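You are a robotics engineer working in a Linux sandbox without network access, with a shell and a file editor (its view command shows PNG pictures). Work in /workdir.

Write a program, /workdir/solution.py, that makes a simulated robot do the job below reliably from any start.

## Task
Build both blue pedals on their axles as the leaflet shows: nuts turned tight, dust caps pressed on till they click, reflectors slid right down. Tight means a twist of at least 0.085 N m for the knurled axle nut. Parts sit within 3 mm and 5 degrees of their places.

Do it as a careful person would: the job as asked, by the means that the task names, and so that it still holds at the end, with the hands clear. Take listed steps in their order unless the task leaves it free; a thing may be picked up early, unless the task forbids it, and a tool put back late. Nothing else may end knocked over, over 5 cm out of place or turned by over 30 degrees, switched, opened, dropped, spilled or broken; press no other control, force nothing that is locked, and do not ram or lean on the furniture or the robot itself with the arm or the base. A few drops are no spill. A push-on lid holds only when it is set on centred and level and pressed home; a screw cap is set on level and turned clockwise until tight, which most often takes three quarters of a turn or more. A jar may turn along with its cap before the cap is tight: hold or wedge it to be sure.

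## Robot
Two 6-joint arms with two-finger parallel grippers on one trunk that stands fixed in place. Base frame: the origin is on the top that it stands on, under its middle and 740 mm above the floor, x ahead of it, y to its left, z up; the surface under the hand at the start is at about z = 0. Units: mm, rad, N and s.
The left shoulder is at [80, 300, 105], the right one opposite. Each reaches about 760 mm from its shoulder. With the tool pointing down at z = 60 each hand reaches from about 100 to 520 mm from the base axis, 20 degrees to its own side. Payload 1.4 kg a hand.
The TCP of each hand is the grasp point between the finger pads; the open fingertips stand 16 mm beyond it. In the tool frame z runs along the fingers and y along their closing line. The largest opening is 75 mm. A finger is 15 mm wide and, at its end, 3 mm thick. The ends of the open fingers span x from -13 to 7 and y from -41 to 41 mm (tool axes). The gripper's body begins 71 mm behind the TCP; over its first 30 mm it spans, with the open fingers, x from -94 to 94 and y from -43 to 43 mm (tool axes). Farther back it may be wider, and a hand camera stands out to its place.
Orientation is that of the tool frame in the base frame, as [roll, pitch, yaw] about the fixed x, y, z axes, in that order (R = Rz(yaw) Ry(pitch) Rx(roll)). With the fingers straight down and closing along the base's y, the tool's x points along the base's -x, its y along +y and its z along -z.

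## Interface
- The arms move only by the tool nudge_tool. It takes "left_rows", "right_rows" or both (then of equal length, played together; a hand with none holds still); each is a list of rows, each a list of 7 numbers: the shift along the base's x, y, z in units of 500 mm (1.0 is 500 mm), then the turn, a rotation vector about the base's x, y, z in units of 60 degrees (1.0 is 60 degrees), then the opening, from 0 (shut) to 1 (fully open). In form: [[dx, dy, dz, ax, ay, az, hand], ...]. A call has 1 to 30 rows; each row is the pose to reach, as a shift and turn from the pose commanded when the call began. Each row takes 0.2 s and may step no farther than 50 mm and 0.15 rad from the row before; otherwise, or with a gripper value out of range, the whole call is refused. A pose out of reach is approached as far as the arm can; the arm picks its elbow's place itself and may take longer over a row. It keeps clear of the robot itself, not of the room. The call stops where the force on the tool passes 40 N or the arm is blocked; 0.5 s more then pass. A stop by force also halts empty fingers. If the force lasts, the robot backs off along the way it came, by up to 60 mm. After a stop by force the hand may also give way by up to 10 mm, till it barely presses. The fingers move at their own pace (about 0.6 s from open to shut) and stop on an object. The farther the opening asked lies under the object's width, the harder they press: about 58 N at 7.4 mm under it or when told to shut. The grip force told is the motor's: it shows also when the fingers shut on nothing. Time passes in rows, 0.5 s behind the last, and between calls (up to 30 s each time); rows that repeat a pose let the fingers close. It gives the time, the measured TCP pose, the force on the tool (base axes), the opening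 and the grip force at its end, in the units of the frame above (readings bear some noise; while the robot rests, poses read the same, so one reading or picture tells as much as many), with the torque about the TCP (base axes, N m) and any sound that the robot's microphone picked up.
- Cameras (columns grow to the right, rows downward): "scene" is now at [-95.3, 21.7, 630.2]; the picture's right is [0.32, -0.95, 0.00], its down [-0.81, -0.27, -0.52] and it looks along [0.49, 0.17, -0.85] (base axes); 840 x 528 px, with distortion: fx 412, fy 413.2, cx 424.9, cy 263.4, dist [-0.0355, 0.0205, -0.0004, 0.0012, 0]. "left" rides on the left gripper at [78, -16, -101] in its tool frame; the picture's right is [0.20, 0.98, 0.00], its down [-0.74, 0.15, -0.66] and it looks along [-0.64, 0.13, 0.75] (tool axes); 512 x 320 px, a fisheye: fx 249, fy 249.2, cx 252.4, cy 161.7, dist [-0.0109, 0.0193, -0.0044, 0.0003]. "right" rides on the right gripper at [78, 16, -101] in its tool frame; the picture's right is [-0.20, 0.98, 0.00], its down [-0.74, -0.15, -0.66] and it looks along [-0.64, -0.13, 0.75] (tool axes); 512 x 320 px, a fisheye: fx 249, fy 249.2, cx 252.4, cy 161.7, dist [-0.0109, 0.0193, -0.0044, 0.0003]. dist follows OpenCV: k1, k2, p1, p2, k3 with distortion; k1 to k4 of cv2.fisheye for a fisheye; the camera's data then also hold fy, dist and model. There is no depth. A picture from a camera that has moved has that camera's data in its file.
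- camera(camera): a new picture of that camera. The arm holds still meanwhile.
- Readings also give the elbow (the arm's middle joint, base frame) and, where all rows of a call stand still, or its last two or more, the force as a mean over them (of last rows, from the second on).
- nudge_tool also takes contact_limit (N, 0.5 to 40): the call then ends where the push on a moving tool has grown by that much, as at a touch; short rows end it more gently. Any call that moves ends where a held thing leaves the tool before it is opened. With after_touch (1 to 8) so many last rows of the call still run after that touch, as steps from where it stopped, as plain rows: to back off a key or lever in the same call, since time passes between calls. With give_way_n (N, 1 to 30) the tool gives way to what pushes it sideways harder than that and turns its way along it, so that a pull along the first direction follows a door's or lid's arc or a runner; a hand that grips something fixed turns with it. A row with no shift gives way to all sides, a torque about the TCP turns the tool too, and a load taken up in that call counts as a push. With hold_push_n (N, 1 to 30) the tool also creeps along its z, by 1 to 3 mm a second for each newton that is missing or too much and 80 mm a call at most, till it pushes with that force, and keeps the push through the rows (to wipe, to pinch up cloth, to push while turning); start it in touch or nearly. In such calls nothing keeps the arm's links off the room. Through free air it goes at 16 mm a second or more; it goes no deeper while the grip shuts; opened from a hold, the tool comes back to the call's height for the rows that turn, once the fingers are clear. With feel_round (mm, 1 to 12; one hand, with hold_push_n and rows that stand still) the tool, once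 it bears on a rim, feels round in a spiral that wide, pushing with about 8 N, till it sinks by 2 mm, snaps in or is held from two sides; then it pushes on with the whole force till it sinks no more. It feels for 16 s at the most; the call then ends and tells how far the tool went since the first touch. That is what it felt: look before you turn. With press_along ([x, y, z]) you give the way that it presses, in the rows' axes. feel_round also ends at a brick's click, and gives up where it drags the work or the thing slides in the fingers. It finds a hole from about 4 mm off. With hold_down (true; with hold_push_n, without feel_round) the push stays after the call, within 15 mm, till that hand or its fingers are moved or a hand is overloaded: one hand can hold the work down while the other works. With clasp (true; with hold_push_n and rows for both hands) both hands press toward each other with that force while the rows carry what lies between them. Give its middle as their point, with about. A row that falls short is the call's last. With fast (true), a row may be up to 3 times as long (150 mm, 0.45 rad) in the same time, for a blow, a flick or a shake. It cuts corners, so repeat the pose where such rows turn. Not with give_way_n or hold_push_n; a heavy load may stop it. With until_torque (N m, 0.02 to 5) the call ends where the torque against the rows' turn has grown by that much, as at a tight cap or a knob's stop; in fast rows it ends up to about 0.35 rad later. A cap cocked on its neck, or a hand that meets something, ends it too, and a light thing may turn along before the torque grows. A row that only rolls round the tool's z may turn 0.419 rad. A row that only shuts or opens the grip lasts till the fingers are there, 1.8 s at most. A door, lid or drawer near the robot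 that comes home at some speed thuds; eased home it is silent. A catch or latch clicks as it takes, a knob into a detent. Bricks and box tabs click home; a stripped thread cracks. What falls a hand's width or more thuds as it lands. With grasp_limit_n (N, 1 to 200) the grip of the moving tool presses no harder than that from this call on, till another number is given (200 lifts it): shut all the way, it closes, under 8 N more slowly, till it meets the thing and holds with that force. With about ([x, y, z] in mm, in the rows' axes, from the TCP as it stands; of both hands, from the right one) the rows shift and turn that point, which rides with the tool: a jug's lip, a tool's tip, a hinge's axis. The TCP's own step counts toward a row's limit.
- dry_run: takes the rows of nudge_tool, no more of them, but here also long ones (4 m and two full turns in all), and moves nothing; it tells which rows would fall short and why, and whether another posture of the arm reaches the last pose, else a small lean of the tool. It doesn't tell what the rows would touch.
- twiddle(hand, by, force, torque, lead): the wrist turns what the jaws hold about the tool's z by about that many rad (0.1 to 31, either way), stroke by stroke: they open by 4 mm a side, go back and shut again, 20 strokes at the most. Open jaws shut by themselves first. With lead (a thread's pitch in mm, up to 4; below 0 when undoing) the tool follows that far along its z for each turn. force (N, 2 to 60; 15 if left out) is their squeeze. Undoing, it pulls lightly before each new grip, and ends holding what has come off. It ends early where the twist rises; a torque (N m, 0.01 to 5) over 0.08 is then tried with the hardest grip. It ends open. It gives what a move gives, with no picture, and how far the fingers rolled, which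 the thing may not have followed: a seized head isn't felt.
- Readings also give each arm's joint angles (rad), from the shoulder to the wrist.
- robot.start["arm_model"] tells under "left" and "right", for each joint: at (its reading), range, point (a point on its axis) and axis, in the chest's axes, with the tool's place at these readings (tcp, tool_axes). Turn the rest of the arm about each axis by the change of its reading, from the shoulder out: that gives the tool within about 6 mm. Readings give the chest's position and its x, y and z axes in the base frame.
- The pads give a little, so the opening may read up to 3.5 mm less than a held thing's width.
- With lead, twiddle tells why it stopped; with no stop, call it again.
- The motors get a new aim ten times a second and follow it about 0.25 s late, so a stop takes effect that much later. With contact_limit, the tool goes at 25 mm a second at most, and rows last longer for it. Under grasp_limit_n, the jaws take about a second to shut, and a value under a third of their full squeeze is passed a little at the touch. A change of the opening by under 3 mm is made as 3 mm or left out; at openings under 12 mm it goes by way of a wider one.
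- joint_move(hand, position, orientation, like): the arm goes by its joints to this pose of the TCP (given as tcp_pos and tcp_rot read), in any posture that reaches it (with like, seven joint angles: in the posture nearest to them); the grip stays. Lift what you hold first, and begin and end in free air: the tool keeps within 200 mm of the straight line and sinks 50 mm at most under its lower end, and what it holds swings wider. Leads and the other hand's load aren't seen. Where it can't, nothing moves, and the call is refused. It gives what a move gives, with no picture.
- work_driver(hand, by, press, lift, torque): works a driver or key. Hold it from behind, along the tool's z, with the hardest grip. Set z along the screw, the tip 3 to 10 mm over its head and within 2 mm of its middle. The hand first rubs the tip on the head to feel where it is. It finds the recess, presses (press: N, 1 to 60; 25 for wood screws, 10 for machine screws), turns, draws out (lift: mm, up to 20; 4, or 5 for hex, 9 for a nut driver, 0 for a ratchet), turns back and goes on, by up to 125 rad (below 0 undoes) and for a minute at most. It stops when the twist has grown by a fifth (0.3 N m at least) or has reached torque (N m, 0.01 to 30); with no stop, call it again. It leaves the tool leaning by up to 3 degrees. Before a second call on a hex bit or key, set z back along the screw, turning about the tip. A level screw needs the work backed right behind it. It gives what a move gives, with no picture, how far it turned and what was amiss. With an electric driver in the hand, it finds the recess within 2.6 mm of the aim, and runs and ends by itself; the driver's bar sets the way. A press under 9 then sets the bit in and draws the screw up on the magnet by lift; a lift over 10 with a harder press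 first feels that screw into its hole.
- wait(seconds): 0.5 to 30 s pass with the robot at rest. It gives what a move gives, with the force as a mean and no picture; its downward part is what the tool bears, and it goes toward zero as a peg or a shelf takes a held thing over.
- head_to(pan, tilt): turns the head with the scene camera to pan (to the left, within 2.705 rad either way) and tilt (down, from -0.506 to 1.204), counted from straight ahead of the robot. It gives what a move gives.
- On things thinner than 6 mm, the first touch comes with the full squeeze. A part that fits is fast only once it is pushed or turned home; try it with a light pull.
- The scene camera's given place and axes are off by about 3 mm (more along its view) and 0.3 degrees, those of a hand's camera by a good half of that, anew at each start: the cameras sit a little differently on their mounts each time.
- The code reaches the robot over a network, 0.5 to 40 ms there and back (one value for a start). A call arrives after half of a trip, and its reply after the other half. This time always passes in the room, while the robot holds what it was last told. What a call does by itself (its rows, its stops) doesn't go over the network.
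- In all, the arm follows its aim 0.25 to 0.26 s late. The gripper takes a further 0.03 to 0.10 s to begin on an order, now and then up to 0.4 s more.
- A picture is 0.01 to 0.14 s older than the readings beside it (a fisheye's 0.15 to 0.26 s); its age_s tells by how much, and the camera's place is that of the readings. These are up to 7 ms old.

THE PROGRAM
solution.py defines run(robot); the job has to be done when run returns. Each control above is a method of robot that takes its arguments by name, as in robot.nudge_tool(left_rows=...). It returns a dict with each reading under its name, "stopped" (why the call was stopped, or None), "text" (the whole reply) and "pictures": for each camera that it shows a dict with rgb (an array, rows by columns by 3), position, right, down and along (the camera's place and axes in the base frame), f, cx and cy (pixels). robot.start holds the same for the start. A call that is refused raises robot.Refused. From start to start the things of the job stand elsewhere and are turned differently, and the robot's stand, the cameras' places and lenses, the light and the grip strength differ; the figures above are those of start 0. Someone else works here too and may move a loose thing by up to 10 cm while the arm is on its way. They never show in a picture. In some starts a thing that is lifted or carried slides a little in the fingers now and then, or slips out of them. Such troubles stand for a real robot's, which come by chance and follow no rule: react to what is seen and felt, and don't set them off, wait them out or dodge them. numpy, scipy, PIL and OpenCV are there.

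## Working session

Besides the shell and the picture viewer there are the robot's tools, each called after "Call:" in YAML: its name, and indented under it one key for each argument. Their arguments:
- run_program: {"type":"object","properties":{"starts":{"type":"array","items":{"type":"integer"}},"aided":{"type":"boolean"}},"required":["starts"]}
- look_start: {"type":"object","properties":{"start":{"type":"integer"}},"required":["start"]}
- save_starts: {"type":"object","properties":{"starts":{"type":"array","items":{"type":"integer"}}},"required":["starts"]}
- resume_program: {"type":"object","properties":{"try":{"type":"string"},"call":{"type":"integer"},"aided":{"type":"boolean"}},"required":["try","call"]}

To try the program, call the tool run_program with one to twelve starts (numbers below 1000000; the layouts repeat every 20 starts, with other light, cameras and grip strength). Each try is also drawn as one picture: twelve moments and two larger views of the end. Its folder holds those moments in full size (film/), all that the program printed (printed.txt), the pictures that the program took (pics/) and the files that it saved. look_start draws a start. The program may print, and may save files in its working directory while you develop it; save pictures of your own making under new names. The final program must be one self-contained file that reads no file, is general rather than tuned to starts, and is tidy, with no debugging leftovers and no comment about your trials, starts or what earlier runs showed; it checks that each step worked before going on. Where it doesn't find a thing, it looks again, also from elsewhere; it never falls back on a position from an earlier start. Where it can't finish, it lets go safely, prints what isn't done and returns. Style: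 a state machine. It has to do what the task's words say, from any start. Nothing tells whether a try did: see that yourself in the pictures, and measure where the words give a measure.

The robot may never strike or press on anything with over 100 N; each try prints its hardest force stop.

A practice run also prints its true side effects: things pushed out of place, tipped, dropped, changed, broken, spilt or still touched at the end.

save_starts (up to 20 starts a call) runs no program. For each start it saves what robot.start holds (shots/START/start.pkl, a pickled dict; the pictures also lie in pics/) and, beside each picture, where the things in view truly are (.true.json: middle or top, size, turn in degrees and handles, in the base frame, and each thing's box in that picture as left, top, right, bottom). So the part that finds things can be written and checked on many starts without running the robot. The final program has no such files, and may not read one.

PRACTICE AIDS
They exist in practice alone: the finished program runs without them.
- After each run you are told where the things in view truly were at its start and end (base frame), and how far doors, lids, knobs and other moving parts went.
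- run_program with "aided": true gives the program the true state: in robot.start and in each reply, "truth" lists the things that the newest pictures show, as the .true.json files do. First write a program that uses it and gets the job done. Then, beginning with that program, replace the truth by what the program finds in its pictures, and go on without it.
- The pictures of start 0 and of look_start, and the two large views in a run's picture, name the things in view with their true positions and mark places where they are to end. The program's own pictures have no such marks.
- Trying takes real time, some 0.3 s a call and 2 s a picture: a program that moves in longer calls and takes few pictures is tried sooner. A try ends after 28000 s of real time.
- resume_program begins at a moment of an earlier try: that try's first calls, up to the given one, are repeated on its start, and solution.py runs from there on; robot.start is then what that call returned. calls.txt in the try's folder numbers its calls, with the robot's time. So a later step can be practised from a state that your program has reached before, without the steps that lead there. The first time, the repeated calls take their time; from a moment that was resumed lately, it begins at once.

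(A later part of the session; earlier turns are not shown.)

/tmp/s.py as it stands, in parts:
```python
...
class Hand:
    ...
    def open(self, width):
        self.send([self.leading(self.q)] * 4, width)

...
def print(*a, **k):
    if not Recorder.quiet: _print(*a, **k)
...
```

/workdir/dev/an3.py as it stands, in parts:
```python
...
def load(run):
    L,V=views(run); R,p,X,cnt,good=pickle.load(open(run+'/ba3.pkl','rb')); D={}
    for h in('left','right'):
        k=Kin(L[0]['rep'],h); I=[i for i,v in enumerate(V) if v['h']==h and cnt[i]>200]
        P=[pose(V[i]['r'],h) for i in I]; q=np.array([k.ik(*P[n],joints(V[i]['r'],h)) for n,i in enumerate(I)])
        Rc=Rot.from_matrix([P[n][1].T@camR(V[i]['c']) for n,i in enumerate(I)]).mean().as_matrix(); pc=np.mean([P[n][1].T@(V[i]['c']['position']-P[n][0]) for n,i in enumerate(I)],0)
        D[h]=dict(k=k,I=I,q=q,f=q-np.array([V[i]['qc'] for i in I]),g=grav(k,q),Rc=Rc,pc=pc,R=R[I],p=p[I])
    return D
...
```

```bash
cd /workdir; awk '/^#612 == insert/{f=1} f' runs/018_start0/notes.txt | cut -c1-175 | grep -v "== \(grasp\|bring\|align\|release\|check\)" | head -90; grep -n "reflector\|slot" xa/*.py dev/x5.py | head -20
```

```text
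#612 == insert 
#613    glide to z 164.6 miss [ 0.5 -0.4  1.7] F [5.3, -1.7, 2.8] w 6.1
#614    glide to z 149.6 miss [1.  0.1 2. ] F [4.6, -3.3, 2.7] w 6.1
#615    glide to z 134.6 miss [0.9 0.3 1.9] F [5.3, -2.4, 2.3] w 6.1
#616    glide to z 119.6 miss [ 0.4 -0.3  1.4] F [2.8, -1.1, 2.1] w 6.1
#616 == press_home 
#617    press 4 [385.5 168.4  47.6] F [-2.5, 0.3, 4.4]
#618    press 8 [385.1 168.5  46.7] F [-0.8, -0.1, 10.3]
#621    seek reflector 0.55 at [389.6 168.3  49.1] moved [3.2 0.  0.1] [ 0.  -3.4  0. ] true-est [-2.6 -1.3 -0.1] tilt 1 est 3.6
#621    open None grip 57.9 6.1
#624    seek reflector 0.54 at [385.5 168.3  49.9] moved [-0.1 -0.1  1.4] [ 0.2 -1.8 -0.2] true-est [-0.5 -1.1 -0.9] tilt 0 est 1.8
#624 == approach reflector left cost 2.2 lean 18 -90 90 from [255.4   0.3   5. ]
#626    seek reflector 0.65 at [255.4   0.3   5. ] moved [ 0. -0.  0.] [ 0. -0. -0.] true-est [-0.4 -1.3  0. ] tilt 0 est 0.0
#630    seek reflector 0.43 at [255.4   0.3   5. ] moved [ 0. -0. -0.] [ 0. -0. -0.] true-est [-0.4 -1.3  0. ] tilt 0 est 0.0
#631    glide to z 77.4 miss [ 1.4 -0.   0.2] F [0.4, 0.2, 2.1] w 21.1
#633    seek reflector 0.57 at [255.3   0.5   4.7] moved [-0.6 -0.  -0.5] [-0.  -0.2 -0.1] true-est [-0.1 -1.5  0.3] tilt 0 est 0.3
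#635    seek reflector 0.61 at [255.6   2.4  35.8] moved [1.4 0.1 0. ] [ 0.1 -1.1 -0.3] true-est [-0.9 -1.2  0.2] tilt 0 est 1.4
#637    seek reflector 0.58 at [384.8  92.8 117.4] moved [ 0.2  0.  -0. ] [ 0.  -0.1 -0.1] true-est [-1.6 -0.9  0.6] tilt 1 est 0.3
#646    seek reflector 0.56 at [382.8  94.8 104.3] moved [-1.2  0.2 -0.1] [ 0.2  0.9 -0.3] true-est [-0.4 -1.6  0.8] tilt 2 est 1.2
#652    seek reflector 0.50 at [384.9  94.3 105.6] moved [ 0.  -0.  -0.1] [-0.   0.   0.1] true-est [-0.8 -1.2  0.4] tilt 1 est 0.2
#652 == insert 
#653    glide to z 167.3 miss [-1.5  0.7  6.7] F [4.8, -3.1, 4.8] w 5.8
#654    glide to z 159.3 miss [-1.6  0.4 12.2] F [1.4, -1.3, 14.1] w 5.8
#655    glide to z 147.3 miss [-0.4  0.1 23. ] F [-0.1, 0.0, 15.9] w 5.8
#655    XX Trouble('the reflector catches at a height of 97 mm')
#655 == recover 
#658    seek reflector 0.53 at [385.6  92.2 118.7] moved [-1.6  0.7  0.7] [ 0.6  1.5 -1.2] true-est [-1.  -1.1  0.3] tilt 3 est 0.8
#661    seek reflector 0.55 at [385.5  94.2 105.6] moved [ 0.1  0.  -0.1] [0.  0.1 0.2] true-est [-1.5 -1.2  0.4] tilt 2 est 0.1
#666    seek reflector 0.52 at [385.1  94.2 105. ] moved [ 0.1  0.  -0.1] [0.  0.1 0.2] true-est [-2.1 -1.2  1. ] tilt 2 est 0.1
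#666 == insert 
#667    glide to z 166.9 miss [-1.5  0.8  6.7] F [4.2, -2.3, 5.0] w 5.8
#668    glide to z 158.9 miss [-1.6  0.9 12.5] F [1.2, -1.3, 14.1] w 5.8
#669    glide to z 146.9 miss [ 4.3  0.9 21.9] F [1.3, -0.8, 16.1] w 5.8
#670    glide to z 151.9 miss [ 3.6  0.  16.7] F [-1.5, 2.4, 8.3] w 5.8
#671    glide to z 143.9 miss [ 3.9 -0.7 24.4] F [1.5, 1.3, 15.6] w 5.8
#672    glide to z 131.9 miss [ 4.1  0.1 35.4] F [-0.6, 1.4, 21.4] w 6.1
#672    XX Trouble('the reflector catches at a height of 95 mm')
#672 == recover 
#675    seek reflector 0.50 at [384.7  90.4 115.9] moved [-6.4 -0.  -3.3] [ 0.2  4.3 -0.5] true-est [-2.3 -1.7  6.2] tilt 11 est 3.0
#679    seek reflector 0.51 at [386.5  94.5 104.2] moved [ 0.3  0.1 -0.3] [0.1 0.2 0. ] true-est [-2.8 -1.3  5.8] tilt 8 est 0.4
#684    seek reflector 0.59 at [386.1  94.  105.7] moved [ 0.1  0.  -0.1] [0.  0.1 0.1] true-est [-3.2 -1.   6.3] tilt 8 est 0.1
#684 == insert 
#685    glide to z 170.7 miss [ 0.5 -0.1  1.2] F [4.9, -3.2, 3.0] w 6.1
#686    glide to z 155.7 miss [ 0.1  0.4 15. ] F [3.7, -2.7, 8.0] w 6.1
#687    glide to z 147.7 miss [-0.7  0.3 21. ] F [-1.7, 1.3, 13.3] w 6.1
#688    glide to z 135.7 miss [-1.4  0.9 32.1] F [-4.6, 2.2, 17.4] w 6.1
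#688    XX Trouble('the reflector catches at a height of 91 mm')
#688 == recover 
#691    seek reflector 0.60 at [388.4  92.3 119.1] moved [ 0.   0.  -0.1] [0.  0.2 0.1] true-est [-3.8 -1.7  5.9] tilt 7 est 1.1
#700    seek reflector 0.52 at [384.4  92.3 106.7] moved [ 0.1  0.  -0.1] [0.  0.1 0. ] true-est [-4.3 -1.4  6.3] tilt 8 est 0.4
#703    seek reflector 0.52 at [383.9  94.1 105.2] moved [ 0.1  0.  -0.1] [0.  0.1 0. ] true-est [-3.9 -1.1  6.8] tilt 8 est 0.1
#703 == insert 
#704    glide to z 171.0 miss [ 0.4 -0.1  2. ] F [4.3, -3.4, 3.8] w 6.1
#705    glide to z 156.0 miss [-0.5  0.1 14.5] F [1.7, -1.5, 10.5] w 6.1
#706    glide to z 148.0 miss [-0.8  0.2 21.2] F [0.2, 0.4, 16.6] w 6.1
#707    glide to z 136.0 miss [-1.1  0.8 32.3] F [-2.6, 1.9, 20.6] w 6.1
#707    XX Trouble('the reflector catches at a height of 92 mm')
#707 == recover 
#710    seek reflector 0.62 at [387.6  91.3 117.5] moved [-0.  0. -0.] [0.  0.1 0.1] true-est [-4.1 -1.7  6.5] tilt 7 est 1.0
#715    seek reflector 0.58 at [385.4  92.8 105.7] moved [-0.   0.  -0.1] [0.  0.1 0. ] true-est [-4.4 -2.   7.3] tilt 8 est 0.2
#715 == insert 
#716    glide to z 171.1 miss [-0.9  0.6  1.7] F [1.8, -3.1, 1.0] w 6.1
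#717    glide to z 156.1 miss [-2.4  0.3 15.2] F [2.2, -3.3, 7.7] w 6.1
#718    glide to z 148.1 miss [-1.9  0.2 21. ] F [-1.6, -0.4, 17.5] w 6.1
#719    glide to z 136.1 miss [-2.4  0.7 32.2] F [-4.1, 2.6, 18.6] w 6.1
#719    XX Trouble('the reflector catches at a height of 91 mm')
#719 == recover 
#722    seek reflector 0.60 at [386.6  91.4 117.4] moved [ 0.  0. -0.] [0. 0. 0.] true-est [-4.2 -1.8  6.6] tilt 7 est 0.9
#725    seek reflector 0.53 at [385.5  94.8 104.6] moved [ 0.  0. -0.] [ 0.   0.1 -0. ] true-est [-4.5 -1.9  6.4] tilt 8 est 0.0
#725 == insert 
#726    glide to z 171.2 miss [-0.3  0.8  2.7] F [5.0, -4.0, 3.5] w 6.1
#727    glide to z 156.2 miss [-2.3  1.8 14.6] F [3.5, -1.7, 7.5] w 6.1
#728    glide to z 148.2 miss [-2.4  1.5 20.6] F [-0.7, -0.2, 16.5] w 6.1
#729    glide to z 136.2 miss [-3.   2.2 31.7] F [-3.6, 1.4, 18.8] w 6.1
#729    XX Trouble('the reflector catches at a height of 91 mm')
#729 == recover 
#732    seek reflector 0.61 at [386.3  92.1 117.9] moved [-0.  0.  0.] [0. 0. 0.] true-est [-4.1 -1.4  7.1] tilt 8 est 0.7
#735    seek reflector 0.57 at [385.5  94.5 105.9] moved [-0.  0. -0.] [0. 0. 0.] true-est [-4.5 -1.5  7.1] tilt 8 est 0.1
#738    seek reflector 0.54 at [385.1  93.9 104.6] moved [ 0.  0. -0.] [0. 0. 0.] true-est [-4.  -1.9  7.4] tilt 8 est 0.0
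#738 == insert 
#739    glide to z 171.2 miss [-0.4  0.5  2. ] F [5.4, -3.5, 2.8] w 6.1
#740    glide to z 156.2 miss [-1.6  1.4 15. ] F [3.0, -2.7, 7.6] w 6.1
#741    glide to z 148.2 miss [-1.4  1.3 21.1] F [-1.4, -0.6, 16.5] w 6.1
#742    glide to z 136.2 miss [-2.7  0.8 32.5] F [-1.7, 1.1, 21.4] w 6.1
#742    XX Trouble('the reflector catches at a height of 92 mm')
#742 == recover 
#745    seek reflector 0.64 at [387.3  92.5 117.5] moved [-0.1 -0.   0. ] [0. 0. 0.] true-est [-4.9 -1.7  6.6] tilt 7 est 0.8
#748    seek reflector 0.61 at [385.4  93.5 105.3] moved [-0.  0. -0.] [ 0.  0. -0.] true-est [-4.4 -1.6  6.7] tilt 8 est 0.2
#756    seek reflector 0.57 at [385.3  94.2 105.5] moved [-0.  0. -0.] [-0.  0. -0.] true-est [-4.3 -1.2  6.5] tilt 8 est 0.1
#756 == insert 
dev/x5.py:58:    for sg, t in zip((1, -1), sorted(P['reflector'], key=lambda t: -w.pose(t)[1, 3])):
dev/x5.py:59:        def slot(z):
dev/x5.py:61:        h, hd = transfer(H, t, slot, 101, (97, 92, 80, 65, 54), S, (92,))
dev/x5.py:62:        release(h, t, slot, 45, body, 50, 6); print(true_of(robot, 'pedal reflector', slot(0)[:3, 3]))grep: xa/*.py: No such file or directory
```

```bash
cd /workdir; awk '/approach nut/{f=1} f' runs/018_start3/notes.txt | cut -c1-175 | grep -v "== \(grasp\|bring\|align\|release\|check\)" | head -70; grep -B8 "fingers met" runs/018_start3/notes.txt | cut -c1-170;  grep -B8 -A16 "fingers met" runs/018_start2/notes.txt | cut -c1-170
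```

```text
#236 == approach nut left cost 2.6 lean 18 -30 -120 from [315.3  43.9   0. ]
#238    seek nut 0.74 at [315.3  43.9   0. ] moved [0. 0. 0.] [-0. -0. -0.] true-est [1.7 2.1 0.5] tilt 0 est 0.0
#241    seek nut 0.56 at [315.3  43.9   0. ] moved [0. 0. 0.] [-0. -0.  0.] true-est [1.7 2.1 0.5] tilt 0 est 0.0
#242    glide to z 19.4 miss [ 3.1 -1.4  4.5] F [-0.9, 0.3, 5.7] w 32.6
#243    glide to z 19.4 miss [ 3.  -1.7  4.2] F [2.6, -0.9, 4.0] w 32.6
#243    XX Trouble('the fingers met something')
#243 == recover 
#243    open [-0.15, -0.21, 0.08] grip 0.0 32.6
#245 == survey 
#249    seek cap 0.97 at [ 275.3 -176.2   -0. ] moved [-0.  0.  0.] [-0.  0.  0.] true-est [2.7 2.2 0.5] tilt 0 est 0.0
#249    seek cap 0.85 at [316.5 264.4   0. ] moved [-0. -0. -0.] [0. 0. 0.] true-est [1.5 1.6 0.5] tilt 0 est 0.0
#249    seek nut 0.96 at [315.2  43.9   0. ] moved [0. 0. 0.] [ 0. -0.  0.] true-est [1.8 2.1 0.5] tilt 0 est 0.0
#249    seek nut 0.89 at [ 440.  -136.1    0. ] moved [0. 0. 0.] [ 0. -0.  0.] true-est [3.  2.1 0.5] tilt 0 est 0.0
#249 == approach nut left cost 2.6 lean 18 -30 -120 from [315.2  43.9   0. ]
#251    seek nut 0.72 at [315.2  43.9   0. ] moved [-0.  0.  0.] [-0. -0.  0.] true-est [1.8 2.1 0.5] tilt 0 est 0.0
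#255    seek nut 0.62 at [315.2  43.9   0. ] moved [-0. -0.  0.] [-0. -0.  0.] true-est [1.8 2.1 0.5] tilt 0 est 0.0
#256    glide to z 19.4 miss [ 0.3 -0.5  1.4] F [0.3, 0.8, 2.2] w 32.6
#257    glide to z 19.4 miss [ 0.3 -0.5  1.5] F [1.1, -1.6, 1.3] w 32.6
#259    seek nut 0.51 at [317.7  50.5   0.7] moved [-0.9  0.5  0.8] [-1.8 -3.2 -0. ] true-est [ 2.6  1.4 -0.2] tilt 0 est 3.7
#261    seek nut 0.66 at [317.8  50.4  20.6] moved [ 0.  -0.   0.1] [-0.2 -0.3  0. ] true-est [ 2.5  1.5 -1.1] tilt 0 est 3.8
#263    seek nut 0.60 at [384.2 128.9 145.6] moved [ 0.3 -0.2  1.4] [-3.  -5.2 -0.1] true-est [ 2.4  1.8 -2. ] tilt 4 est 6.1
#270    seek nut 0.58 at [382.9 127.4 132.5] moved [-0.3  0.2  0.4] [-0.   0.   0.1] true-est [ 2.1  1.6 -3. ] tilt 10 est 0.2
#270 == insert 
#271    glide to z 143.2 miss [0.1 1.  4. ] F [6.0, -3.5, 3.6] w 16.3
#272    glide to z 135.2 miss [-0.3  0.5  9.8] F [3.9, -1.9, 9.5] w 16.3
#272 == press_home 
#273    press 4 [382.7 128.6 126.9] F [-5.9, 3.0, 5.6]
#274    press 8 [382.8 128.4 126.2] F [-4.6, 2.8, 10.3]
#277    seek nut 0.61 at [382.4 128.6 129.6] moved [-0.7  0.4  0.9] [-1.6 -2.7 -0. ] true-est [ 3.   1.2 -3.1] tilt 6 est 3.7
#277    XX Trouble('the nut is not down')
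#277 == recover 
#280    seek nut 0.54 at [383.5 128.  141.7] moved [-0.1  0.   0.3] [-0.2 -0.3  0. ] true-est [ 3.5  1.  -4.2] tilt 10 est 0.3
#285    seek nut 0.52 at [382.9 128.2 131.8] moved [-0.   0.   0.1] [-0.  -0.1  0. ] true-est [ 3.1  1.8 -4.3] tilt 10 est 0.1
#285 == insert 
#286    glide to z 141.8 miss [-0.3  0.9  3.9] F [6.4, -4.8, 5.0] w 16.3
#287    glide to z 133.8 miss [-0.5  0.4 10.7] F [5.6, -1.6, 11.1] w 16.3
#287 == press_home 
#288    press 4 [382.5 128.4 127.7] F [-4.8, 2.5, 6.3]
#289    press 8 [382.7 128.3 127.2] F [-4.6, 2.5, 10.4]
#292    seek nut 0.07 at [382.7 128.4 129.5] moved [0. 0. 0.] [0. 0. 0.] true-est [ 2.3  1.5 -4. ] tilt 0 est 0.4
#292    XX Trouble('the nut is not down')
#292 == recover 
#295    seek nut 0.05 at [383.1 127.4 144.1] moved [0. 0. 0.] [0. 0. 0.] true-est [ 2.9  1.6 -4.6] tilt 1 est 0.3
#299    seek nut 0.43 at [378.1 129.8 130.2] moved [-3.1  1.8 -1.6] [4.  6.9 0.3] true-est [ 5.2  0.5 -2.7] tilt 1 est 8.0
#308    seek nut 0.13 at [382.1 126.9 133.7] moved [0. 0. 0.] [0. 0. 0.] true-est [ 5.9  0.1 -2.2] tilt 3 est 0.3
#313    seek nut 0.09 at [381.9 127.7 132.3] moved [0. 0. 0.] [0. 0. 0.] true-est [ 5.1 -0.7 -1.8] tilt 3 est 0.0
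#313 == insert 
#314    glide to z 144.1 miss [0.2 0.1 4.7] F [5.4, -3.7, 4.0] w 16.3
#315    glide to z 136.1 miss [-0.8  0.1 11.1] F [1.8, -1.9, 14.4] w 16.3
#316    glide to z 124.1 miss [-1.2  0.2 22.5] F [-0.4, 0.6, 17.7] w 16.3
#316 == press_home 
#317    press 4 [382.5 127.6 128.7] F [-5.7, 2.8, 6.3]
#318    press 8 [382.3 127.6 128. ] F [-4.8, 3.0, 10.6]
#321    seek nut 0.11 at [382.5 127.4 130.6] moved [0. 0. 0.] [0. 0. 0.] true-est [ 5.5 -0.4 -1.1] tilt 3 est 0.6
#321    XX Trouble('the nut is not down')
#321 == recover 
#324    seek nut 0.12 at [383.7 127.  142.2] moved [0. 0. 0.] [0. 0. 0.] true-est [ 5.3 -0.  -1.7] tilt 3 est 0.2
#330    seek nut 0.10 at [384.3 128.  132.2] moved [0. 0. 0.] [0. 0. 0.] true-est [ 5.7 -0.  -1.7] tilt 3 est 0.1
#330 == insert 
#331    glide to z 144.1 miss [0.3 0.5 4.7] F [5.0, -2.7, 4.1] w 16.3
#332    glide to z 136.1 miss [ 0.9  0.  11.8] F [3.4, -1.3, 9.8] w 16.3
#333    glide to z 124.1 miss [ 0.5 -0.1 22.6] F [0.9, -0.9, 17.7] w 16.3
#333 == press_home 
#334    press 4 [384.4 127.7 128.7] F [-5.7, 2.2, 6.1]
#335    press 8 [384.3 127.7 128.3] F [-1.8, 2.2, 10.2]
#338    seek nut 0.09 at [384.6 127.8 130.6] moved [0. 0. 0.] [0. 0. 0.] true-est [ 5.5  0.2 -1.1] tilt 3 est 0.7
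#338    XX Trouble('the nut is not down')
#338 == recover 
#341    seek nut 0.09 at [383.1 128.9 143. ] moved [0. 0. 0.] [0. 0. 0.] true-est [ 5.9  0.1 -1.5] tilt 2 est 0.2
#344    seek nut 0.10 at [382.9 128.4 132. ] moved [0. 0. 0.] [0. 0. 0.] true-est [ 5.1 -0.4 -1.5] tilt 2 est 0.2
#235 == check 
#236    seek green 0.53 at [382.5 -12.  111.8] moved [-0.   0.2 -0.9] [-0. -0. -0.] true-est [2.5 2.  0.7] tilt 3 est 0.0
#236 == approach nut left cost 2.6 lean 18 -30 -120 from [315.3  43.9   0. ]
#238    seek nut 0.74 at [315.3  43.9   0. ] moved [0. 0. 0.] [-0. -0. -0.] true-est [1.7 2.1 0.5] tilt 0 est 0.0
#241    seek nut 0.56 at [315.3  43.9   0. ] moved [0. 0. 0.] [-0. -0.  0.] true-est [1.7 2.1 0.5] tilt 0 est 0.0
#241 == grasp 
#242    glide to z 19.4 miss [ 3.1 -1.4  4.5] F [-0.9, 0.3, 5.7] w 32.6
#243    glide to z 19.4 miss [ 3.  -1.7  4.2] F [2.6, -0.9, 4.0] w 32.6
#243    XX Trouble('the fingers met something')
#210 == check 
#211    seek green 0.64 at [335.5  31.  113.2] moved [-0.1 -0.2  0.5] [ 0. -0.  0.] true-est [-0.5 -1.   0.3] tilt 3 est 0.0
#211 == approach green right cost 1.4 lean 12 -75 -60 from [ 223.2 -254.8   13. ]
#214    seek green 0.78 at [ 223.3 -254.8   13. ] moved [0. 0. 0.] [-0. -0.  0.] true-est [-1.3 -1.2  0.5] tilt 0 est 0.0
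#223    seek green 0.77 at [ 223.3 -254.8   13. ] moved [-0.  0.  0.] [ 0. -0. -0.] true-est [-1.3 -1.2  0.5] tilt 0 est 0.0
#223 == grasp 
#224    glide to z 31.1 miss [ 1.3  5.6 47.4] F [0.5, 0.7, 1.7] w 33.3
#225    glide to z 31.1 miss [ 0.3  6.6 48.1] F [0.2, 0.4, 2.1] w 33.3
#225    XX Trouble('the fingers met something')
#225 == recover 
#225    open [0.07, 0.14, 0.05] grip 0.1 33.3
#227 == survey 
#231    seek cap 0.93 at [ 426.8 -178.3    0. ] moved [ 0. -0. -0.] [ 0. -0. -0.] true-est [-0.8 -0.7  0.5] tilt 0 est 0.0
#231    seek cap 0.89 at [218.4 202.1  -0. ] moved [0. 0. 0.] [-0. -0.  0.] true-est [-0.4 -1.1  0.5] tilt 0 est 0.0
#231    seek nut 0.86 at [403.3 -71.8   0. ] moved [0. 0. 0.] [-0. -0.  0.] true-est [-1.3 -1.2  0.5] tilt 0 est 0.0
#231    seek nut 0.87 at [402.3 134.5   0. ] moved [-0. -0. -0.] [ 0. -0. -0.] true-est [-1.3 -1.5  0.5] tilt 0 est 0.0
#231 == approach green right cost 1.4 lean 12 -75 -60 from [ 223.2 -254.9   13. ]
#233    seek green 0.00 at [ 223.2 -254.9   13. ] moved [0. 0. 0.] [0. 0. 0.] true-est [-1.2 -1.1  0.5] tilt 0 est 0.0
#233    XX Trouble('the green is not where it was')
#233 == recover 
#233    open None grip 0.1 33.3
#235 == survey 
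#240    seek cap 0.95 at [ 426.9 -178.4    0. ] moved [ 0. -0. -0.] [ 0. -0. -0.] true-est [-0.9 -0.6  0.5] tilt 0 est 0.0
#240    seek cap 0.07 at [218.3 202.    0. ] moved [0. 0. 0.] [0. 0. 0.] true-est [ 207.7 -381.     0.5] tilt 0 est 0.0
#240    seek nut 0.89 at [403.4 -71.8   0. ] moved [-0.  0.  0.] [-0. -0.  0.] true-est [-1.4 -1.2  0.5] tilt 0 est 0.0
```

```bash
cd /workdir; grep -B7 "fingers met" runs/018_start1/notes.txt | cut -c1-170 | head -40; awk '/approach nut/{f=1} f' runs/018_start1/notes.txt | cut -c1-175 | grep -v "== \(grasp\|bring\|align\|release\|check\)" | awk '/== tighten/{t=1} /== approach/{t=0} !(t && /open/)' | head -120
```

```text
#192    seek green 0.63 at [383.4 127.4 112.5] moved [-0.1 -0.2 -0.2] [ 0. -0.  0.] true-est [1.6 2.6 0. ] tilt 2 est 0.0
#192 == approach green right cost 1.6 lean 18 -45 -45 from [297.9 -34.6  13. ]
#195    seek green 0.73 at [297.9 -34.6  13. ] moved [0. 0. 0.] [ 0. -0. -0.] true-est [2.1 1.6 0.5] tilt 0 est 0.0
#201    seek green 0.66 at [297.9 -34.6  13. ] moved [0. 0. 0.] [ 0. -0. -0.] true-est [2.1 1.6 0.5] tilt 0 est 0.0
#201 == grasp 
#202    glide to z 31.4 miss [1.7 2.1 5. ] F [-2.1, 2.0, 6.0] w 33.1
#203    glide to z 31.4 miss [1.7 2.  4.8] F [-2.8, -1.2, 4.6] w 33.2
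#203    XX Trouble('the fingers met something')
--
#209    seek nut 0.94 at [ 310.1 -102.5    0. ] moved [0. 0. 0.] [-0. -0.  0.] true-est [1.9 2.5 0.5] tilt 0 est 0.0
#209 == approach green right cost 1.6 lean 18 -45 -45 from [297.9 -34.6  13. ]
#211    seek green 0.71 at [297.9 -34.6  13. ] moved [0. 0. 0.] [ 0. -0. -0.] true-est [2.1 1.6 0.5] tilt 0 est 0.0
#214    seek green 0.68 at [297.9 -34.6  13. ] moved [0. 0. 0.] [ 0. -0. -0.] true-est [2.1 1.6 0.5] tilt 0 est 0.0
#214 == grasp 
#215    glide to z 31.4 miss [1.6 1.3 5.6] F [-2.5, -0.8, 5.4] w 33.2
#216    glide to z 31.4 miss [2.6 2.4 5.1] F [-4.0, -0.6, 4.4] w 33.1
#216    XX Trouble('the fingers met something')
--
#222    seek nut 0.95 at [ 310.  -102.4    0. ] moved [0. 0. 0.] [-0. -0.  0.] true-est [2.  2.4 0.5] tilt 0 est 0.0
#222 == approach green right cost 1.6 lean 18 -45 -45 from [297.9 -34.5  13. ]
#224    seek green 0.73 at [297.9 -34.5  13. ] moved [0. 0. 0.] [ 0. -0. -0.] true-est [2.1 1.5 0.5] tilt 0 est 0.0
#227    seek green 0.70 at [297.9 -34.5  13. ] moved [0. 0. 0.] [ 0. -0. -0.] true-est [2.1 1.5 0.5] tilt 0 est 0.0
#227 == grasp 
#228    glide to z 31.4 miss [0.5 0.4 5.2] F [-2.3, -0.8, 4.7] w 33.2
#229    glide to z 31.4 miss [1.6 1.6 4.4] F [-2.4, -0.6, 5.8] w 33.1
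#229    XX Trouble('the fingers met something')
--
#235    seek nut 0.96 at [ 310.  -102.4    0. ] moved [0. 0. 0.] [-0. -0.  0.] true-est [2.  2.4 0.5] tilt 0 est 0.0
#235 == approach green right cost 1.6 lean 18 -45 -45 from [297.9 -34.5  13. ]
#237    seek green 0.71 at [297.9 -34.5  13. ] moved [0. 0. 0.] [ 0. -0. -0.] true-est [2.1 1.5 0.5] tilt 0 est 0.0
#239    seek green 0.73 at [297.9 -34.5  13. ] moved [0. 0. 0.] [ 0. -0. -0.] true-est [2.1 1.5 0.5] tilt 0 est 0.0
#239 == grasp 
#240    glide to z 31.4 miss [0.4 0.7 4.8] F [-1.7, -0.8, 5.9] w 33.1
#241    glide to z 31.4 miss [0.3 0.6 4.7] F [-2.9, -1.1, 5.8] w 33.1
#241    XX Trouble('the fingers met something')
--
#604 == search 
#612 == approach nut left cost 2.5 lean 12 -60 -120 from [ 310.5 -102.2    0.1]
#614    seek nut 0.56 at [ 310.5 -102.2    0.1] moved [-0. -0.  0.] [-0.  0. -0.] true-est [1.5 2.2 0.4] tilt 0 est 0.0
#623    seek nut 0.62 at [ 309.9 -102.     0.1] moved [-0.5  0.2  0. ] [-0. -0.  0.] true-est [2.1 2.  0.4] tilt 0 est 0.0
#276 == approach nut left cost 2.5 lean 12 -15 -120 from [450.2 220.    0. ]
#279    seek nut 0.69 at [450.3 219.4   0. ] moved [ 0.1 -0.6  0. ] [ 0. -0.  0.] true-est [0.7 2.6 0.5] tilt 0 est 0.0
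#283    seek nut 0.71 at [450.2 219.4   0. ] moved [-0.  0.  0.] [ 0. -0.  0.] true-est [0.8 2.6 0.5] tilt 0 est 0.0
#284    glide to z 19.1 miss [-0.4  0.2  0.4] F [-0.3, -0.2, 3.0] w 32.8
#286    seek nut 0.61 at [449.7 219.6   0.9] moved [-0.6  0.2  0.9] [-0.5 -1.8  0. ] true-est [ 1.5  2.4 -0.4] tilt 0 est 1.9
#288    seek nut 0.59 at [448.6 219.8  19.9] moved [ 0.  0. -0.] [0.1 0.4 0. ] true-est [ 1.5  3.2 -1.4] tilt 0 est 1.3
#290    seek nut 0.55 at [380.5 124.3 143.4] moved [-0.1  0.   0.5] [-2.1 -3.6  0. ] true-est [ 1.8  2.5 -1.9] tilt 2 est 4.1
#299    seek nut 0.52 at [383.4 128.8 133.1] moved [-0.6  0.3  0.6] [0.2 0.3 0. ] true-est [ 2.6  2.3 -1.6] tilt 5 est 0.4
#301    seek nut 0.58 at [383.2 127.4 132.4] moved [-0.3  0.1  0.3] [0.1 0.2 0. ] true-est [ 2.8  1.6 -1.9] tilt 4 est 0.2
#301 == insert 
#302    glide to z 143.4 miss [-0.5 -0.1  2.3] F [6.7, -3.0, 3.2] w 16.6
#302 == press_home 
#303    press 4 [382.6 127.8 126.3] F [0.1, 1.4, 4.1]
#304    press 8 [383.  127.6 125.7] F [2.2, -1.5, 15.3]
#307    seek nut 0.44 at [381.6 128.9 128. ] moved [-1.4  0.8  0.3] [ 0.1  0.1 -0. ] true-est [ 3.4  1.2 -2.5] tilt 0 est 0.3
#307    XX Trouble('the nut is not down')
#307 == recover 
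#310    seek nut 0.39 at [381.1 129.  128.9] moved [0. 0. 0.] [0. 0. 0.] true-est [ 3.7  1.1 -3.4] tilt 0 est 2.7
#319    seek nut 0.44 at [381.5 128.7 128.7] moved [ 0.1 -0.   0.4] [-0.9 -1.6 -0. ] true-est [ 3.5  1.3 -3.2] tilt 0 est 0.6
#328    seek nut 0.49 at [381.6 128.6 129.3] moved [ 0.2 -0.1  0.1] [-1.6 -2.8  0.2] true-est [ 3.6  1.3 -3.8] tilt 0 est 2.8
#337    seek nut 0.43 at [380.6 129.2 128.7] moved [-1.   0.6 -1. ] [1.8 3.  0. ] true-est [ 4.1  1.  -3.2] tilt 0 est 4.2
#346    seek nut 0.47 at [380.5 129.1 128.9] moved [-0.1  0.  -0. ] [0.3 0.5 0.1] true-est [ 4.3  1.  -3.4] tilt 0 est 2.5
#346 == insert 
#347    glide to z 143.6 miss [-2.7  1.3  2.6] F [5.4, -2.4, 2.8] w 16.3
#347 == press_home 
#348    press 4 [380.6 129.2 127.2] F [-2.5, -0.2, 2.1]
#349    press 8 [380.9 129.  126.5] F [-3.6, 1.7, 7.3]
#352    seek nut 0.40 at [380.8 129.2 128.6] moved [0. 0. 0.] [0. 0. 0.] true-est [ 4.1  0.9 -3.1] tilt 0 est 0.5
#352    XX Trouble('the nut is not down')
#352 == recover 
#355    seek nut 0.43 at [380.4 129.3 129.3] moved [-0.1  0.1  0. ] [0.3 0.4 0. ] true-est [ 4.4  0.8 -3.8] tilt 0 est 3.0
#364    seek nut 0.45 at [380.7 129.  128.9] moved [-0. -0.  0.] [0.1 0.1 0.1] true-est [ 4.2  1.  -3.4] tilt 0 est 1.3
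#373    seek nut 0.43 at [380.6 129.1 129.3] moved [-0.1  0.   0.1] [ 0. -0.  0.] true-est [ 4.3  0.9 -3.8] tilt 0 est 0.9
#382    seek nut 0.47 at [380.6 129.  129.7] moved [ 0. -0.  0.] [-0.1 -0.2 -0. ] true-est [ 4.3  1.  -4.2] tilt 0 est 0.6
#391    seek nut 0.46 at [380.2 129.2 129.5] moved [-0.5  0.2 -0.6] [0.8 1.3 0.1] true-est [ 4.7  0.9 -3.9] tilt 0 est 2.0
#391 == insert 
#392    glide to z 144.3 miss [-1.7  1.3  2.9] F [4.7, -1.6, 3.4] w 16.3
#392 == press_home 
#393    press 4 [380.6 129.2 128.6] F [-0.1, 0.8, 1.8]
#394    press 8 [380.4 129.2 128.2] F [1.1, -0.6, 7.5]
#397    seek nut 0.43 at [380.5 129.3 129.4] moved [-0.  -0.   0.2] [-0.1 -0.2  0.1] true-est [ 4.5  0.8 -3.9] tilt 0 est 0.4
#397    XX Trouble('the nut is not down')
#397 == recover 
#400    seek nut 0.39 at [380.2 129.4 130.1] moved [0. 0. 0.] [0. 0. 0.] true-est [ 4.6  0.7 -4.6] tilt 0 est 2.9
#409    seek nut 0.37 at [380.4 129.2 130.2] moved [0. 0. 0.] [0. 0. 0.] true-est [ 4.5  0.8 -4.7] tilt 0 est 1.4
#418    seek nut 0.42 at [380.1 129.3 130.1] moved [-0.3  0.1 -0.5] [-0.2 -0.4  0.1] true-est [ 4.8  0.7 -4.6] tilt 0 est 0.8
#427    seek nut 0.41 at [380.2 129.1 130.6] moved [0. 0. 0.] [0. 0. 0.] true-est [ 4.7  0.9 -5.1] tilt 0 est 0.7
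#436    seek nut 0.50 at [380.1 129.3 129.5] moved [-0.2  0.  -1.5] [0.9 1.5 0.1] true-est [ 4.7  0.9 -4. ] tilt 0 est 2.4
#436 == insert 
#437    glide to z 146.3 miss [-3.8  0.7  3.9] F [2.9, -2.8, 1.8] w 16.3
#438    glide to z 138.3 miss [-2.3  1.6 11. ] F [2.5, -2.0, 3.7] w 16.3
#439    glide to z 126.3 miss [-3.   1.1 22.5] F [1.6, -0.4, 8.1] w 16.3
#439 == press_home 
#440    press 4 [380.7 128.8 128.8] F [-10.6, 5.0, -5.3]
#441    press 8 [380.9 128.8 127.8] F [-8.0, 5.5, -0.8]
#444    seek nut 0.44 at [380.3 129.3 129.7] moved [-0.1  0.   0.3] [-0.2 -0.3  0.2] true-est [ 4.7  0.7 -4.2] tilt 0 est 0.4
#444    XX Trouble('the nut is not down')
#444 == recover 
#447    seek nut 0.39 at [380.  129.3 130.4] moved [0. 0. 0.] [0. 0. 0.] true-est [ 4.8  0.8 -4.9] tilt 0 est 2.2
#456    seek nut 0.48 at [380.1 129.  130.1] moved [ 0.  -0.1 -0.6] [-0.4 -0.6  0.2] true-est [ 4.9  1.  -4.6] tilt 0 est 0.6
#465    seek nut 0.45 at [380.  129.  130.7] moved [-0.1  0.   0.1] [-0.4 -0.6  0.1] true-est [ 5.   1.  -5.2] tilt 0 est 0.4
#474    seek nut 0.45 at [380.1 129.1 131.3] moved [ 0.1 -0.1 -0. ] [-1.7 -2.9  0.1] true-est [ 5.1  0.8 -5.8] tilt 0 est 3.1
#483    seek nut 0.44 at [379.  129.8 130.6] moved [-0.9  0.5 -1.6] [ 2.7  4.5 -0.1] true-est [ 5.5  0.5 -5.1] tilt 0 est 5.9
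#483 == insert 
#484    glide to z 148.2 miss [-3.1  0.5  5.4] F [3.4, -3.4, -0.5] w 16.3
#485    glide to z 140.2 miss [-3.1  1.5 12.6] F [3.1, -2.1, 1.2] w 16.3
#486    glide to z 128.2 miss [-3.3  1.7 23.8] F [0.3, -1.3, 6.3] w 16.3
#486    XX Trouble('the nut catches at a height of 130 mm')
#486 == recover 
#489    seek nut 0.46 at [379.1 129.7 130.9] moved [-0.1  0.   0. ] [0.2 0.2 0.2] true-est [ 5.6  0.4 -5.4] tilt 0 est 3.1
#493    !! None stopped in row 5 (left hand): the held thing left the tool; the commanded pose is now the measured one
#493    XX Trouble('stopped in row 5 (left hand): the held thing left the tool; the commanded pose is now the measured one')
#493 == recover 
#493    open [-0.01, 0.0, 0.0] grip 39.3 0.0
#496 == survey 
#500    seek cap 0.90 at [253.2 -93.3  -0. ] moved [-0. -0. -0.] [-0.  0. -0.] true-est [1.8 2.3 0.5] tilt 0 est 0.0
#500    seek cap 0.83 at [541.5 290.1  -0. ] moved [ 0.  0. -0.] [ 0. -0.  0.] true-est [0.5 2.9 0.5] tilt 0 est 0.0
#500    seek nut 0.93 at [ 310.  -102.3    0.1] moved [0. 0. 0.] [-0. -0.  0.] true-est [2.  2.3 0.4] tilt 0 est 0.0
#500 == search 
#519 == approach nut left cost 2.5 lean 12 0 -120 from [511.7 288.1  -0. ]
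#522    seek nut 0.06 at [511.7 288.1  -0. ] moved [0. 0. 0.] [0. 0. 0.] true-est [-126.7 -158.1  125.5] tilt 0 est 0.0
#522    XX Trouble('the nut is not where it was')
#522 == recover 
#522    open None grip 0.1 32.0
#524 == survey 
#528    seek cap 0.93 at [253.3 -93.2  -0. ] moved [-0.  0. -0.] [-0.  0. -0.] true-est [1.7 2.2 0.5] tilt 0 est 0.0
#528    seek cap 0.81 at [541.6 290.2  -0. ] moved [ 0. -0. -0.] [0. 0. 0.] true-est [0.4 2.8 0.5] tilt 0 est 0.0
#528    seek nut 0.95 at [ 310.2 -102.2    0.1] moved [ 0. -0.  0.] [ 0. -0.  0.] true-est [1.8 2.2 0.4] tilt 0 est 0.0
#528 == search 
#547    XX Trouble("can't find the nut")
#547 == recover 
#547    open None grip 0.0 33.5
#549 == survey 
#553    seek cap 0.94 at [253.4 -93.2  -0. ] moved [-0.  0. -0.] [-0.  0. -0.] true-est [1.6 2.2 0.5] tilt 0 est 0.0
#553    seek cap 0.84 at [541.6 290.2  -0. ] moved [ 0. -0. -0.] [0. 0. 0.] true-est [0.4 2.8 0.5] tilt 0 est 0.0
#553    seek nut 0.95 at [ 310.3 -102.2    0.1] moved [0. 0. 0.] [ 0. -0.  0.] true-est [1.7 2.2 0.4] tilt 0 est 0.0
#553 == search 
#572    XX Trouble("can't find the nut")
#572 == recover 
#572    open None grip 0.1 33.5
#574 == survey 
#578    seek cap 0.94 at [253.5 -93.1  -0. ] moved [-0.  0. -0.] [ 0.  0. -0.] true-est [1.5 2.1 0.5] tilt 0 est 0.0
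#578    seek cap 0.84 at [541.7 290.2  -0. ] moved [ 0. -0. -0.] [0. 0. 0.] true-est [0.3 2.8 0.5] tilt 0 est 0.0
#578    seek nut 0.94 at [ 310.3 -102.1    0.1] moved [ 0. -0.  0.] [-0. -0.  0.] true-est [1.7 2.1 0.4] tilt 0 est 0.0
#578 == search 
#595 == approach nut left cost 2.5 lean 12 0 -120 from [475.8 329.2  -0. ]
#598    seek nut 0.03 at [475.8 329.2  -0. ] moved [0. 0. 0.] [0. 0. 0.] true-est [ -90.8 -199.2  125.5] tilt 0 est 0.0
#598    XX Trouble('the nut is not where it was')
#598 == recover 
#598    open None grip 0.1 32.0
#600 == survey 
#604    seek cap 0.93 at [253.5 -93.2  -0. ] moved [ 0. -0. -0.] [ 0. -0. -0.] true-est [1.5 2.2 0.5] tilt 0 est 0.0
#604    seek cap 0.81 at [541.8 290.2  -0. ] moved [ 0. -0. -0.] [-0. -0.  0.] true-est [0.2 2.8 0.5] tilt 0 est 0.0
#604    seek nut 0.96 at [ 310.4 -102.2    0.1] moved [-0.  0.  0.] [-0. -0.  0.] true-est [1.6 2.2 0.4] tilt 0 est 0.0
#604 == search 
#612 == approach nut left cost 2.5 lean 12 -60 -120 from [ 310.5 -102.2    0.1]
#614    seek nut 0.56 at [ 310.5 -102.2    0.1] moved [-0. -0.  0.] [-0.  0. -0.] true-est [1.5 2.2 0.4] tilt 0 est 0.0
#623    seek nut 0.62 at [ 309.9 -102.     0.1] moved [-0.5  0.2  0. ] [-0. -0.  0.] true-est [2.1 2.  0.4] tilt 0 est 0.0
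#624    glide to z 19.2 miss [ 5.2 -8.   9.5] F [0.3, -0.4, 2.1] w 32.0
#625    glide to z 19.2 miss [ 6.  -9.4  8.1] F [2.5, -3.7, 0.8] w 32.0
```

```bash
cd /workdir; python3 - <<'E'
import pickle,numpy as np
np.set_printoptions(precision=3,suppress=True,linewidth=200)
def show(run,ids):
    L=pickle.load(open(f'runs/{run}/log.pkl','rb'))
    for i in ids:
        n,k,r=L[i]; print('---',run,i,n,{a:(len(b) if isinstance(b,list) else b) for a,b in k.items()}); t=r['text']; print('\n'.join(l for l in t.split('\n') if not l.startswith(('chest','head','truth')))[:1300]); 
    print(list(r.keys()))
show('018_start2',[222,224]); show('018_start1',[202,624]); show('018_start3',[257,258])
E
```

```text
--- 018_start2 222 nudge_tool {'right_rows': 9}
time: 469.8
left_tcp_pos: [313.6, 391.6, 217.1]
left_tcp_rot: [-3.142, 0.318, -2.803]
left_force: [3.1, 0.4, 1.1]
left_mean force: [2.72, -0.34, 2.14]
left_ft_torque: [0.08, -0.02, 0.04]
left_width: 32.8
left_gripper_force: 0.0
left_joint angles: [-0.347, -0.072, 0.0, 1.515, 1.381, 1.567, -0.009]
left_elbow: [61.0, 300.0, 368.1]
right_tcp_pos: [224.4, -249.4, 78.4]
right_tcp_rot: [3.116, 0.239, -2.789]
right_force: [-0.7, -1.3, 1.9]
right_mean force: [0.04, -1.56, 1.9]
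right_ft_torque: [0.07, 0.08, 0.04]
right_width: 33.3
right_gripper_force: 0.0
right_joint angles: [0.276, -0.443, 0.0, 2.339, 1.009, 1.527, -0.073]
right_elbow: [-30.0, -325.1, 344.0]
right joints allow a turn about the tool's z of: [2.269, -2.269]
--- 018_start2 224 nudge_tool {'right_rows': 17}
time: 473.1
left_tcp_pos: [313.6, 391.6, 217.1]
left_tcp_rot: [-3.142, 0.318, -2.803]
left_force: [2.9, -0.3, 1.7]
left_ft_torque: [0.08, -0.06, 0.01]
left_width: 32.8
left_gripper_force: 0.1
left_joint angles: [-0.347, -0.072, 0.0, 1.515, 1.381, 1.567, -0.009]
left_elbow: [61.0, 300.0, 368.1]
right_tcp_pos: [223.8, -249.4, 78.7]
right_tcp_rot: [3.113, 0.234, -2.789]
right_force: [0.5, 0.7, 1.7]
right_ft_torque: [0.01, 0.11, 0.02]
right_width: 33.3
right_gripper_force: 0.0
right_joint angles: [0.276, -0.44, 0.0, 2.334, 1.016, 1.525, -0.075]
right_elbow: [-29.0, -325.1, 344.0]
right hand out of reach, approached as far as the arm can: row 12 (row 12: the arm would meet the robot's body; short by 6.0 mm and 0.0 rad)
right joints allow a turn about the tool's z of: [2.443, -2.269]
['stopped', 'text', 'time', 'left_tcp_pos', 'left_tcp_rot', 'left_force', 'left_ft_torque', 'left_width', 'left_gripper_force', 'left_joint angles', 'left_elbow', 'right_tcp_pos', 'right_tcp_rot', 'right_force', 'right_ft_torque', 'right_width', 'right_gripper_force', 'right_joint angles', 'right_elbow', 'right hand out of reach, approached as far as the arm can', "right joints allow a turn about the tool's z of", 'chest position', 'chest axes', 'head pan, tilt', 'truth', 'pictures']
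--- 018_start1 202 nudge_tool {'right_rows': 7}
time: 440.8
left_tcp_pos: [313.0, 393.7, 217.2]
left_tcp_rot: [3.14, 0.316, -2.782]
left_force: [3.9, 1.3, 2.6]
left_mean force: [3.64, 0.82, 3.37]
left_ft_torque: [-0.04, 0.07, -0.06]
left_width: 32.8
left_gripper_force: 0.2
left_joint angles: [-0.353, -0.068, 0.0, 1.511, 1.384, 1.574, 0.007]
left_elbow: [61.9, 301.2, 368.0]
right_tcp_pos: [293.9, -23.5, 40.6]
right_tcp_rot: [3.072, 0.372, -2.346]
right_force: [-2.1, 2.0, 6.0]
right_mean force: [-1.65, 0.05, 5.65]
right_ft_torque: [0.13, -0.45, 0.03]
right_width: 33.1
right_gripper_force: 0.1
right_joint angles: [0.84, 0.218, 0.0, 1.927, 0.623, 1.517, 0.04]
right_elbow: [112.0, -242.9, 362.9]
right joints allow a turn about the tool's z of: [2.094, -2.094]
--- 018_start1 624 nudge_tool {'left_rows': 13}
time: 1334.6
left_tcp_pos: [310.7, -113.2, 33.0]
left_tcp_rot: [-3.089, 0.279, 2.114]
left_force: [0.3, -0.4, 2.1]
left_mean force: [-0.08, 0.01, 1.31]
left_ft_torque: [0.0, -0.08, -0.02]
left_width: 32.0
left_gripper_force: 0.0
left_joint angles: [1.007, 0.792, 0.0, 1.075, 0.997, 1.513, -0.019]
left_elbow: [171.1, 123.9, 290.1]
right_tcp_pos: [315.2, -390.0, 215.1]
right_tcp_rot: [3.126, 0.302, 2.78]
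right_force: [3.8, -1.0, 3.7]
right_mean force: [4.02, -0.71, 3.22]
right_ft_torque: [-0.05, 0.1, 0.03]
right_width: 33.5
right_gripper_force: 0.1
right_joint angles: [-0.349, -0.058, 0.0, 1.508, 1.388, 1.56, 0.012]
right_elbow: [64.9, -302.1, 368.9]
left joints allow a turn about the tool's z of: [2.094, -2.094]
['stopped', 'text', 'time', 'left_tcp_pos', 'left_tcp_rot', 'left_force', 'left_mean force', 'left_ft_torque', 'left_width', 'left_gripper_force', 'left_joint angles', 'left_elbow', 'right_tcp_pos', 'right_tcp_rot', 'right_force', 'right_mean force', 'right_ft_torque', 'right_width', 'right_gripper_force', 'right_joint angles', 'right_elbow', "left joints allow a turn about the tool's z of", 'chest position', 'chest axes', 'head pan, tilt', 'truth', 'pictures']
--- 018_start3 257 nudge_tool {'left_rows': 5}
time: 557.6
left_tcp_pos: [313.3, 36.2, 23.6]
left_tcp_rot: [-3.119, 0.351, 2.608]
left_force: [1.1, -1.6, 1.3]
left_mean force: [1.15, -1.38, 1.23]
left_ft_torque: [-0.04, 0.02, 0.13]
left_width: 32.6
left_gripper_force: 0.8
left_joint angles: [0.806, 0.271, 0.0, 1.925, 0.6, 1.641, 0.257]
left_elbow: [122.9, 235.2, 358.9]
right_tcp_pos: [313.2, -393.1, 218.9]
right_tcp_rot: [-3.14, 0.329, 2.791]
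right_force: [3.5, -0.4, 3.2]
right_mean force: [3.51, -0.75, 2.98]
right_ft_torque: [0.0, -0.08, 0.04]
right_width: 40.8
right_gripper_force: 0.1
right_joint angles: [-0.351, -0.079, 0.0, 1.515, 1.379, 1.573, 0.0]
right_elbow: [58.7, -300.0, 367.9]
left joints allow a turn about the tool's z of: [2.443, -1.745]
--- 018_start3 258 nudge_tool {'left_rows': 7, 'grasp_limit_n': 200}
time: 559.6
left_tcp_pos: [314.8, 42.5, 22.6]
left_tcp_rot: [-3.131, 0.341, 2.622]
left_force: [-0.7, 1.3, 0.0]
left_mean force: [0.01, 0.66, 0.14]
left_ft_torque: [0.02, -0.02, 0.04]
left_width: 16.3
left_gripper_force: 60.1
left_joint angles: [0.796, 0.271, 0.0, 1.929, 0.609, 1.651, 0.26]
left_elbow: [122.9, 235.2, 358.9]
right_tcp_pos: [313.2, -393.1, 218.9]
right_tcp_rot: [-3.14, 0.329, 2.791]
right_force: [4.5, 0.3, 3.3]
right_mean force: [3.56, -0.83, 3.0]
right_ft_torque: [0.01, -0.08, 0.11]
right_width: 40.8
right_gripper_force: 0.0
right_joint angles: [-0.351, -0.079, 0.0, 1.515, 1.379, 1.573, 0.0]
right_elbow: [58.7, -300.0, 367.9]
left joints allow a turn about the tool's z of: [2.443, -1.745]
['stopped', 'text', 'time', 'left_tcp_pos', 'left_tcp_rot', 'left_force', 'left_mean force', 'left_ft_torque', 'left_width', 'left_gripper_force', 'left_joint angles', 'left_elbow', 'right_tcp_pos', 'right_tcp_rot', 'right_force', 'right_mean force', 'right_ft_torque', 'right_width', 'right_gripper_force', 'right_joint angles', 'right_elbow', "left joints allow a turn about the tool's z of", 'chest position', 'chest axes', 'head pan, tilt', 'truth', 'pictures']
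```

```bash
cd /workdir; ls runs/018_start1/film runs/018_start3/film | head -40; ls runs/018_start1/pics | grep scene | head -30; cat dev/lib.py | cut -c1-220; cat dev/sheet.py dev/ov.py
```

```text
runs/018_start1/film:
00_0s.png
01_174s.png
02_592s.png
03_1126s.png
04_1294s.png
05_1407s.png
06_1522s.png
07_1628s.png
08_1771s.png
09_2180s.png
10_2463s.png
11_2534s.png

runs/018_start3/film:
00_0s.png
01_51s.png
02_89s.png
03_153s.png
04_222s.png
05_350s.png
06_482s.png
07_664s.png
08_779s.png
09_959s.png
10_1121s.png
11_1316s.png
000_scene.json
000_scene.png
008_scene.json
008_scene.png
1074_scene.json
1074_scene.png
1194_scene.json
1194_scene.png
1202_scene.json
1202_scene.png
248_scene.json
248_scene.png
262_scene.json
262_scene.png
276_scene.json
276_scene.png
288_scene.json
288_scene.png
554_scene.json
554_scene.png
557_scene.json
557_scene.png
560_scene.json
560_scene.png
583_scene.json
583_scene.png
586_scene.json
586_scene.png
589_scene.json
589_scene.png
import pickle,sys,time,glob,json,os
for f in sorted(glob.glob('/workdir/src/[a-z]_*.py')): exec(compile(open(f).read(),f,'exec'))
sys.path.insert(0,'/workdir/dev'); from sheet import sheet
np.set_printoptions(precision=2, suppress=True, linewidth=200)
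rad=np.radians; deg=np.degrees
def overlay(w,pic,things,scale=2,crop=None,x=None):
    x=w.x if x is None else x
    im=(255*np.clip(pic.rgb[:,:,::-1]/255,0,1)**.8).astype(np.uint8); o=np.zeros(2)
    if crop is not None:
        x0,y0,x1,y1=[int(v) for v in crop]; im=cv2.copyMakeBorder(im,200,200,200,200,0)[y0+200:y1+200,x0+200:x1+200]; o=np.array([x0,y0])
    im=cv2.resize(im,None,fx=scale,fy=scale,interpolation=cv2.INTER_CUBIC)
    E=w.edges(pic,things,x)
    if E.count:
        px,inw,_,_=w.linearised(pic,things,E,x,{}); off,pl=w.offsets(pic,E,px,inw,2.5)
        for p,d,s in zip(px,off,pl):
            c=(0,255,0) if abs(d)<.7 and s>.4 else (0,255,255) if s>.4 else (0,0,255)
            cv2.circle(im,tuple((((p-o+.5)*scale-.5)*16).astype(int).tolist()),14,c,-1,cv2.LINE_AA,4)
    return im
NAMES={'large red bearing':'red','small green bearing':'green','pedal body':'body','pedal reflector':'reflector','knurled axle nut':'nut','pedal dust cap':'cap'}
def truth(s):
    T={}
    for f in glob.glob(f'/workdir/shots/{s%20}/pics/000_*.true.json'):
        for t in json.load(open(f))['things']:
            if 'centre' in t: T[(NAMES.get(t['name'],t['name']),)+tuple(t['centre'])]=t.get('yaw',0)
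    return [k+(v,) for k,v in T.items()]
import sys, cv2, numpy as np
def sheet(paths,out,cols=2,scale=1.5,crop=None,rot=False,labels=None):
    ims=[]
    for i,p in enumerate(paths):
        im=cv2.imread(p) if isinstance(p,str) else p
        if crop: im=im[crop[1]:crop[3],crop[0]:crop[2]]
        if rot: im=im[::-1,::-1]
        im=cv2.resize(np.ascontiguousarray(im),None,fx=scale,fy=scale,interpolation=cv2.INTER_CUBIC)
        t=labels[i] if labels else (p.split('/')[-1][:-4] if isinstance(p,str) else str(i))
        cv2.putText(im,t,(4,14),0,0.5,(0,255,255),1,cv2.LINE_AA)
        ims.append(im)
    H=max(i.shape[0] for i in ims); W=max(i.shape[1] for i in ims)
    ims=[cv2.copyMakeBorder(i,0,H-i.shape[0],0,W-i.shape[1],0) for i in ims]
    while len(ims)%cols: ims.append(np.zeros_like(ims[0]))
    cv2.imwrite(out,np.vstack([np.hstack(ims[i:i+cols]) for i in range(0,len(ims),cols)]))
import sys,glob; sys.path.insert(0,'/workdir/dev'); from sheet import sheet
import cv2
ids=sys.argv[1].split(','); crop=eval(sys.argv[2]) if len(sys.argv)>2 else (520,400,1040,900)
sheet([glob.glob('/tmp/ov/%03d_*'%int(i))[0] for i in ids],'/workdir/v/a.png',int(sys.argv[3]) if len(sys.argv)>3 else 3,float(sys.argv[4]) if len(sys.argv)>4 else 1,crop=crop)
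```

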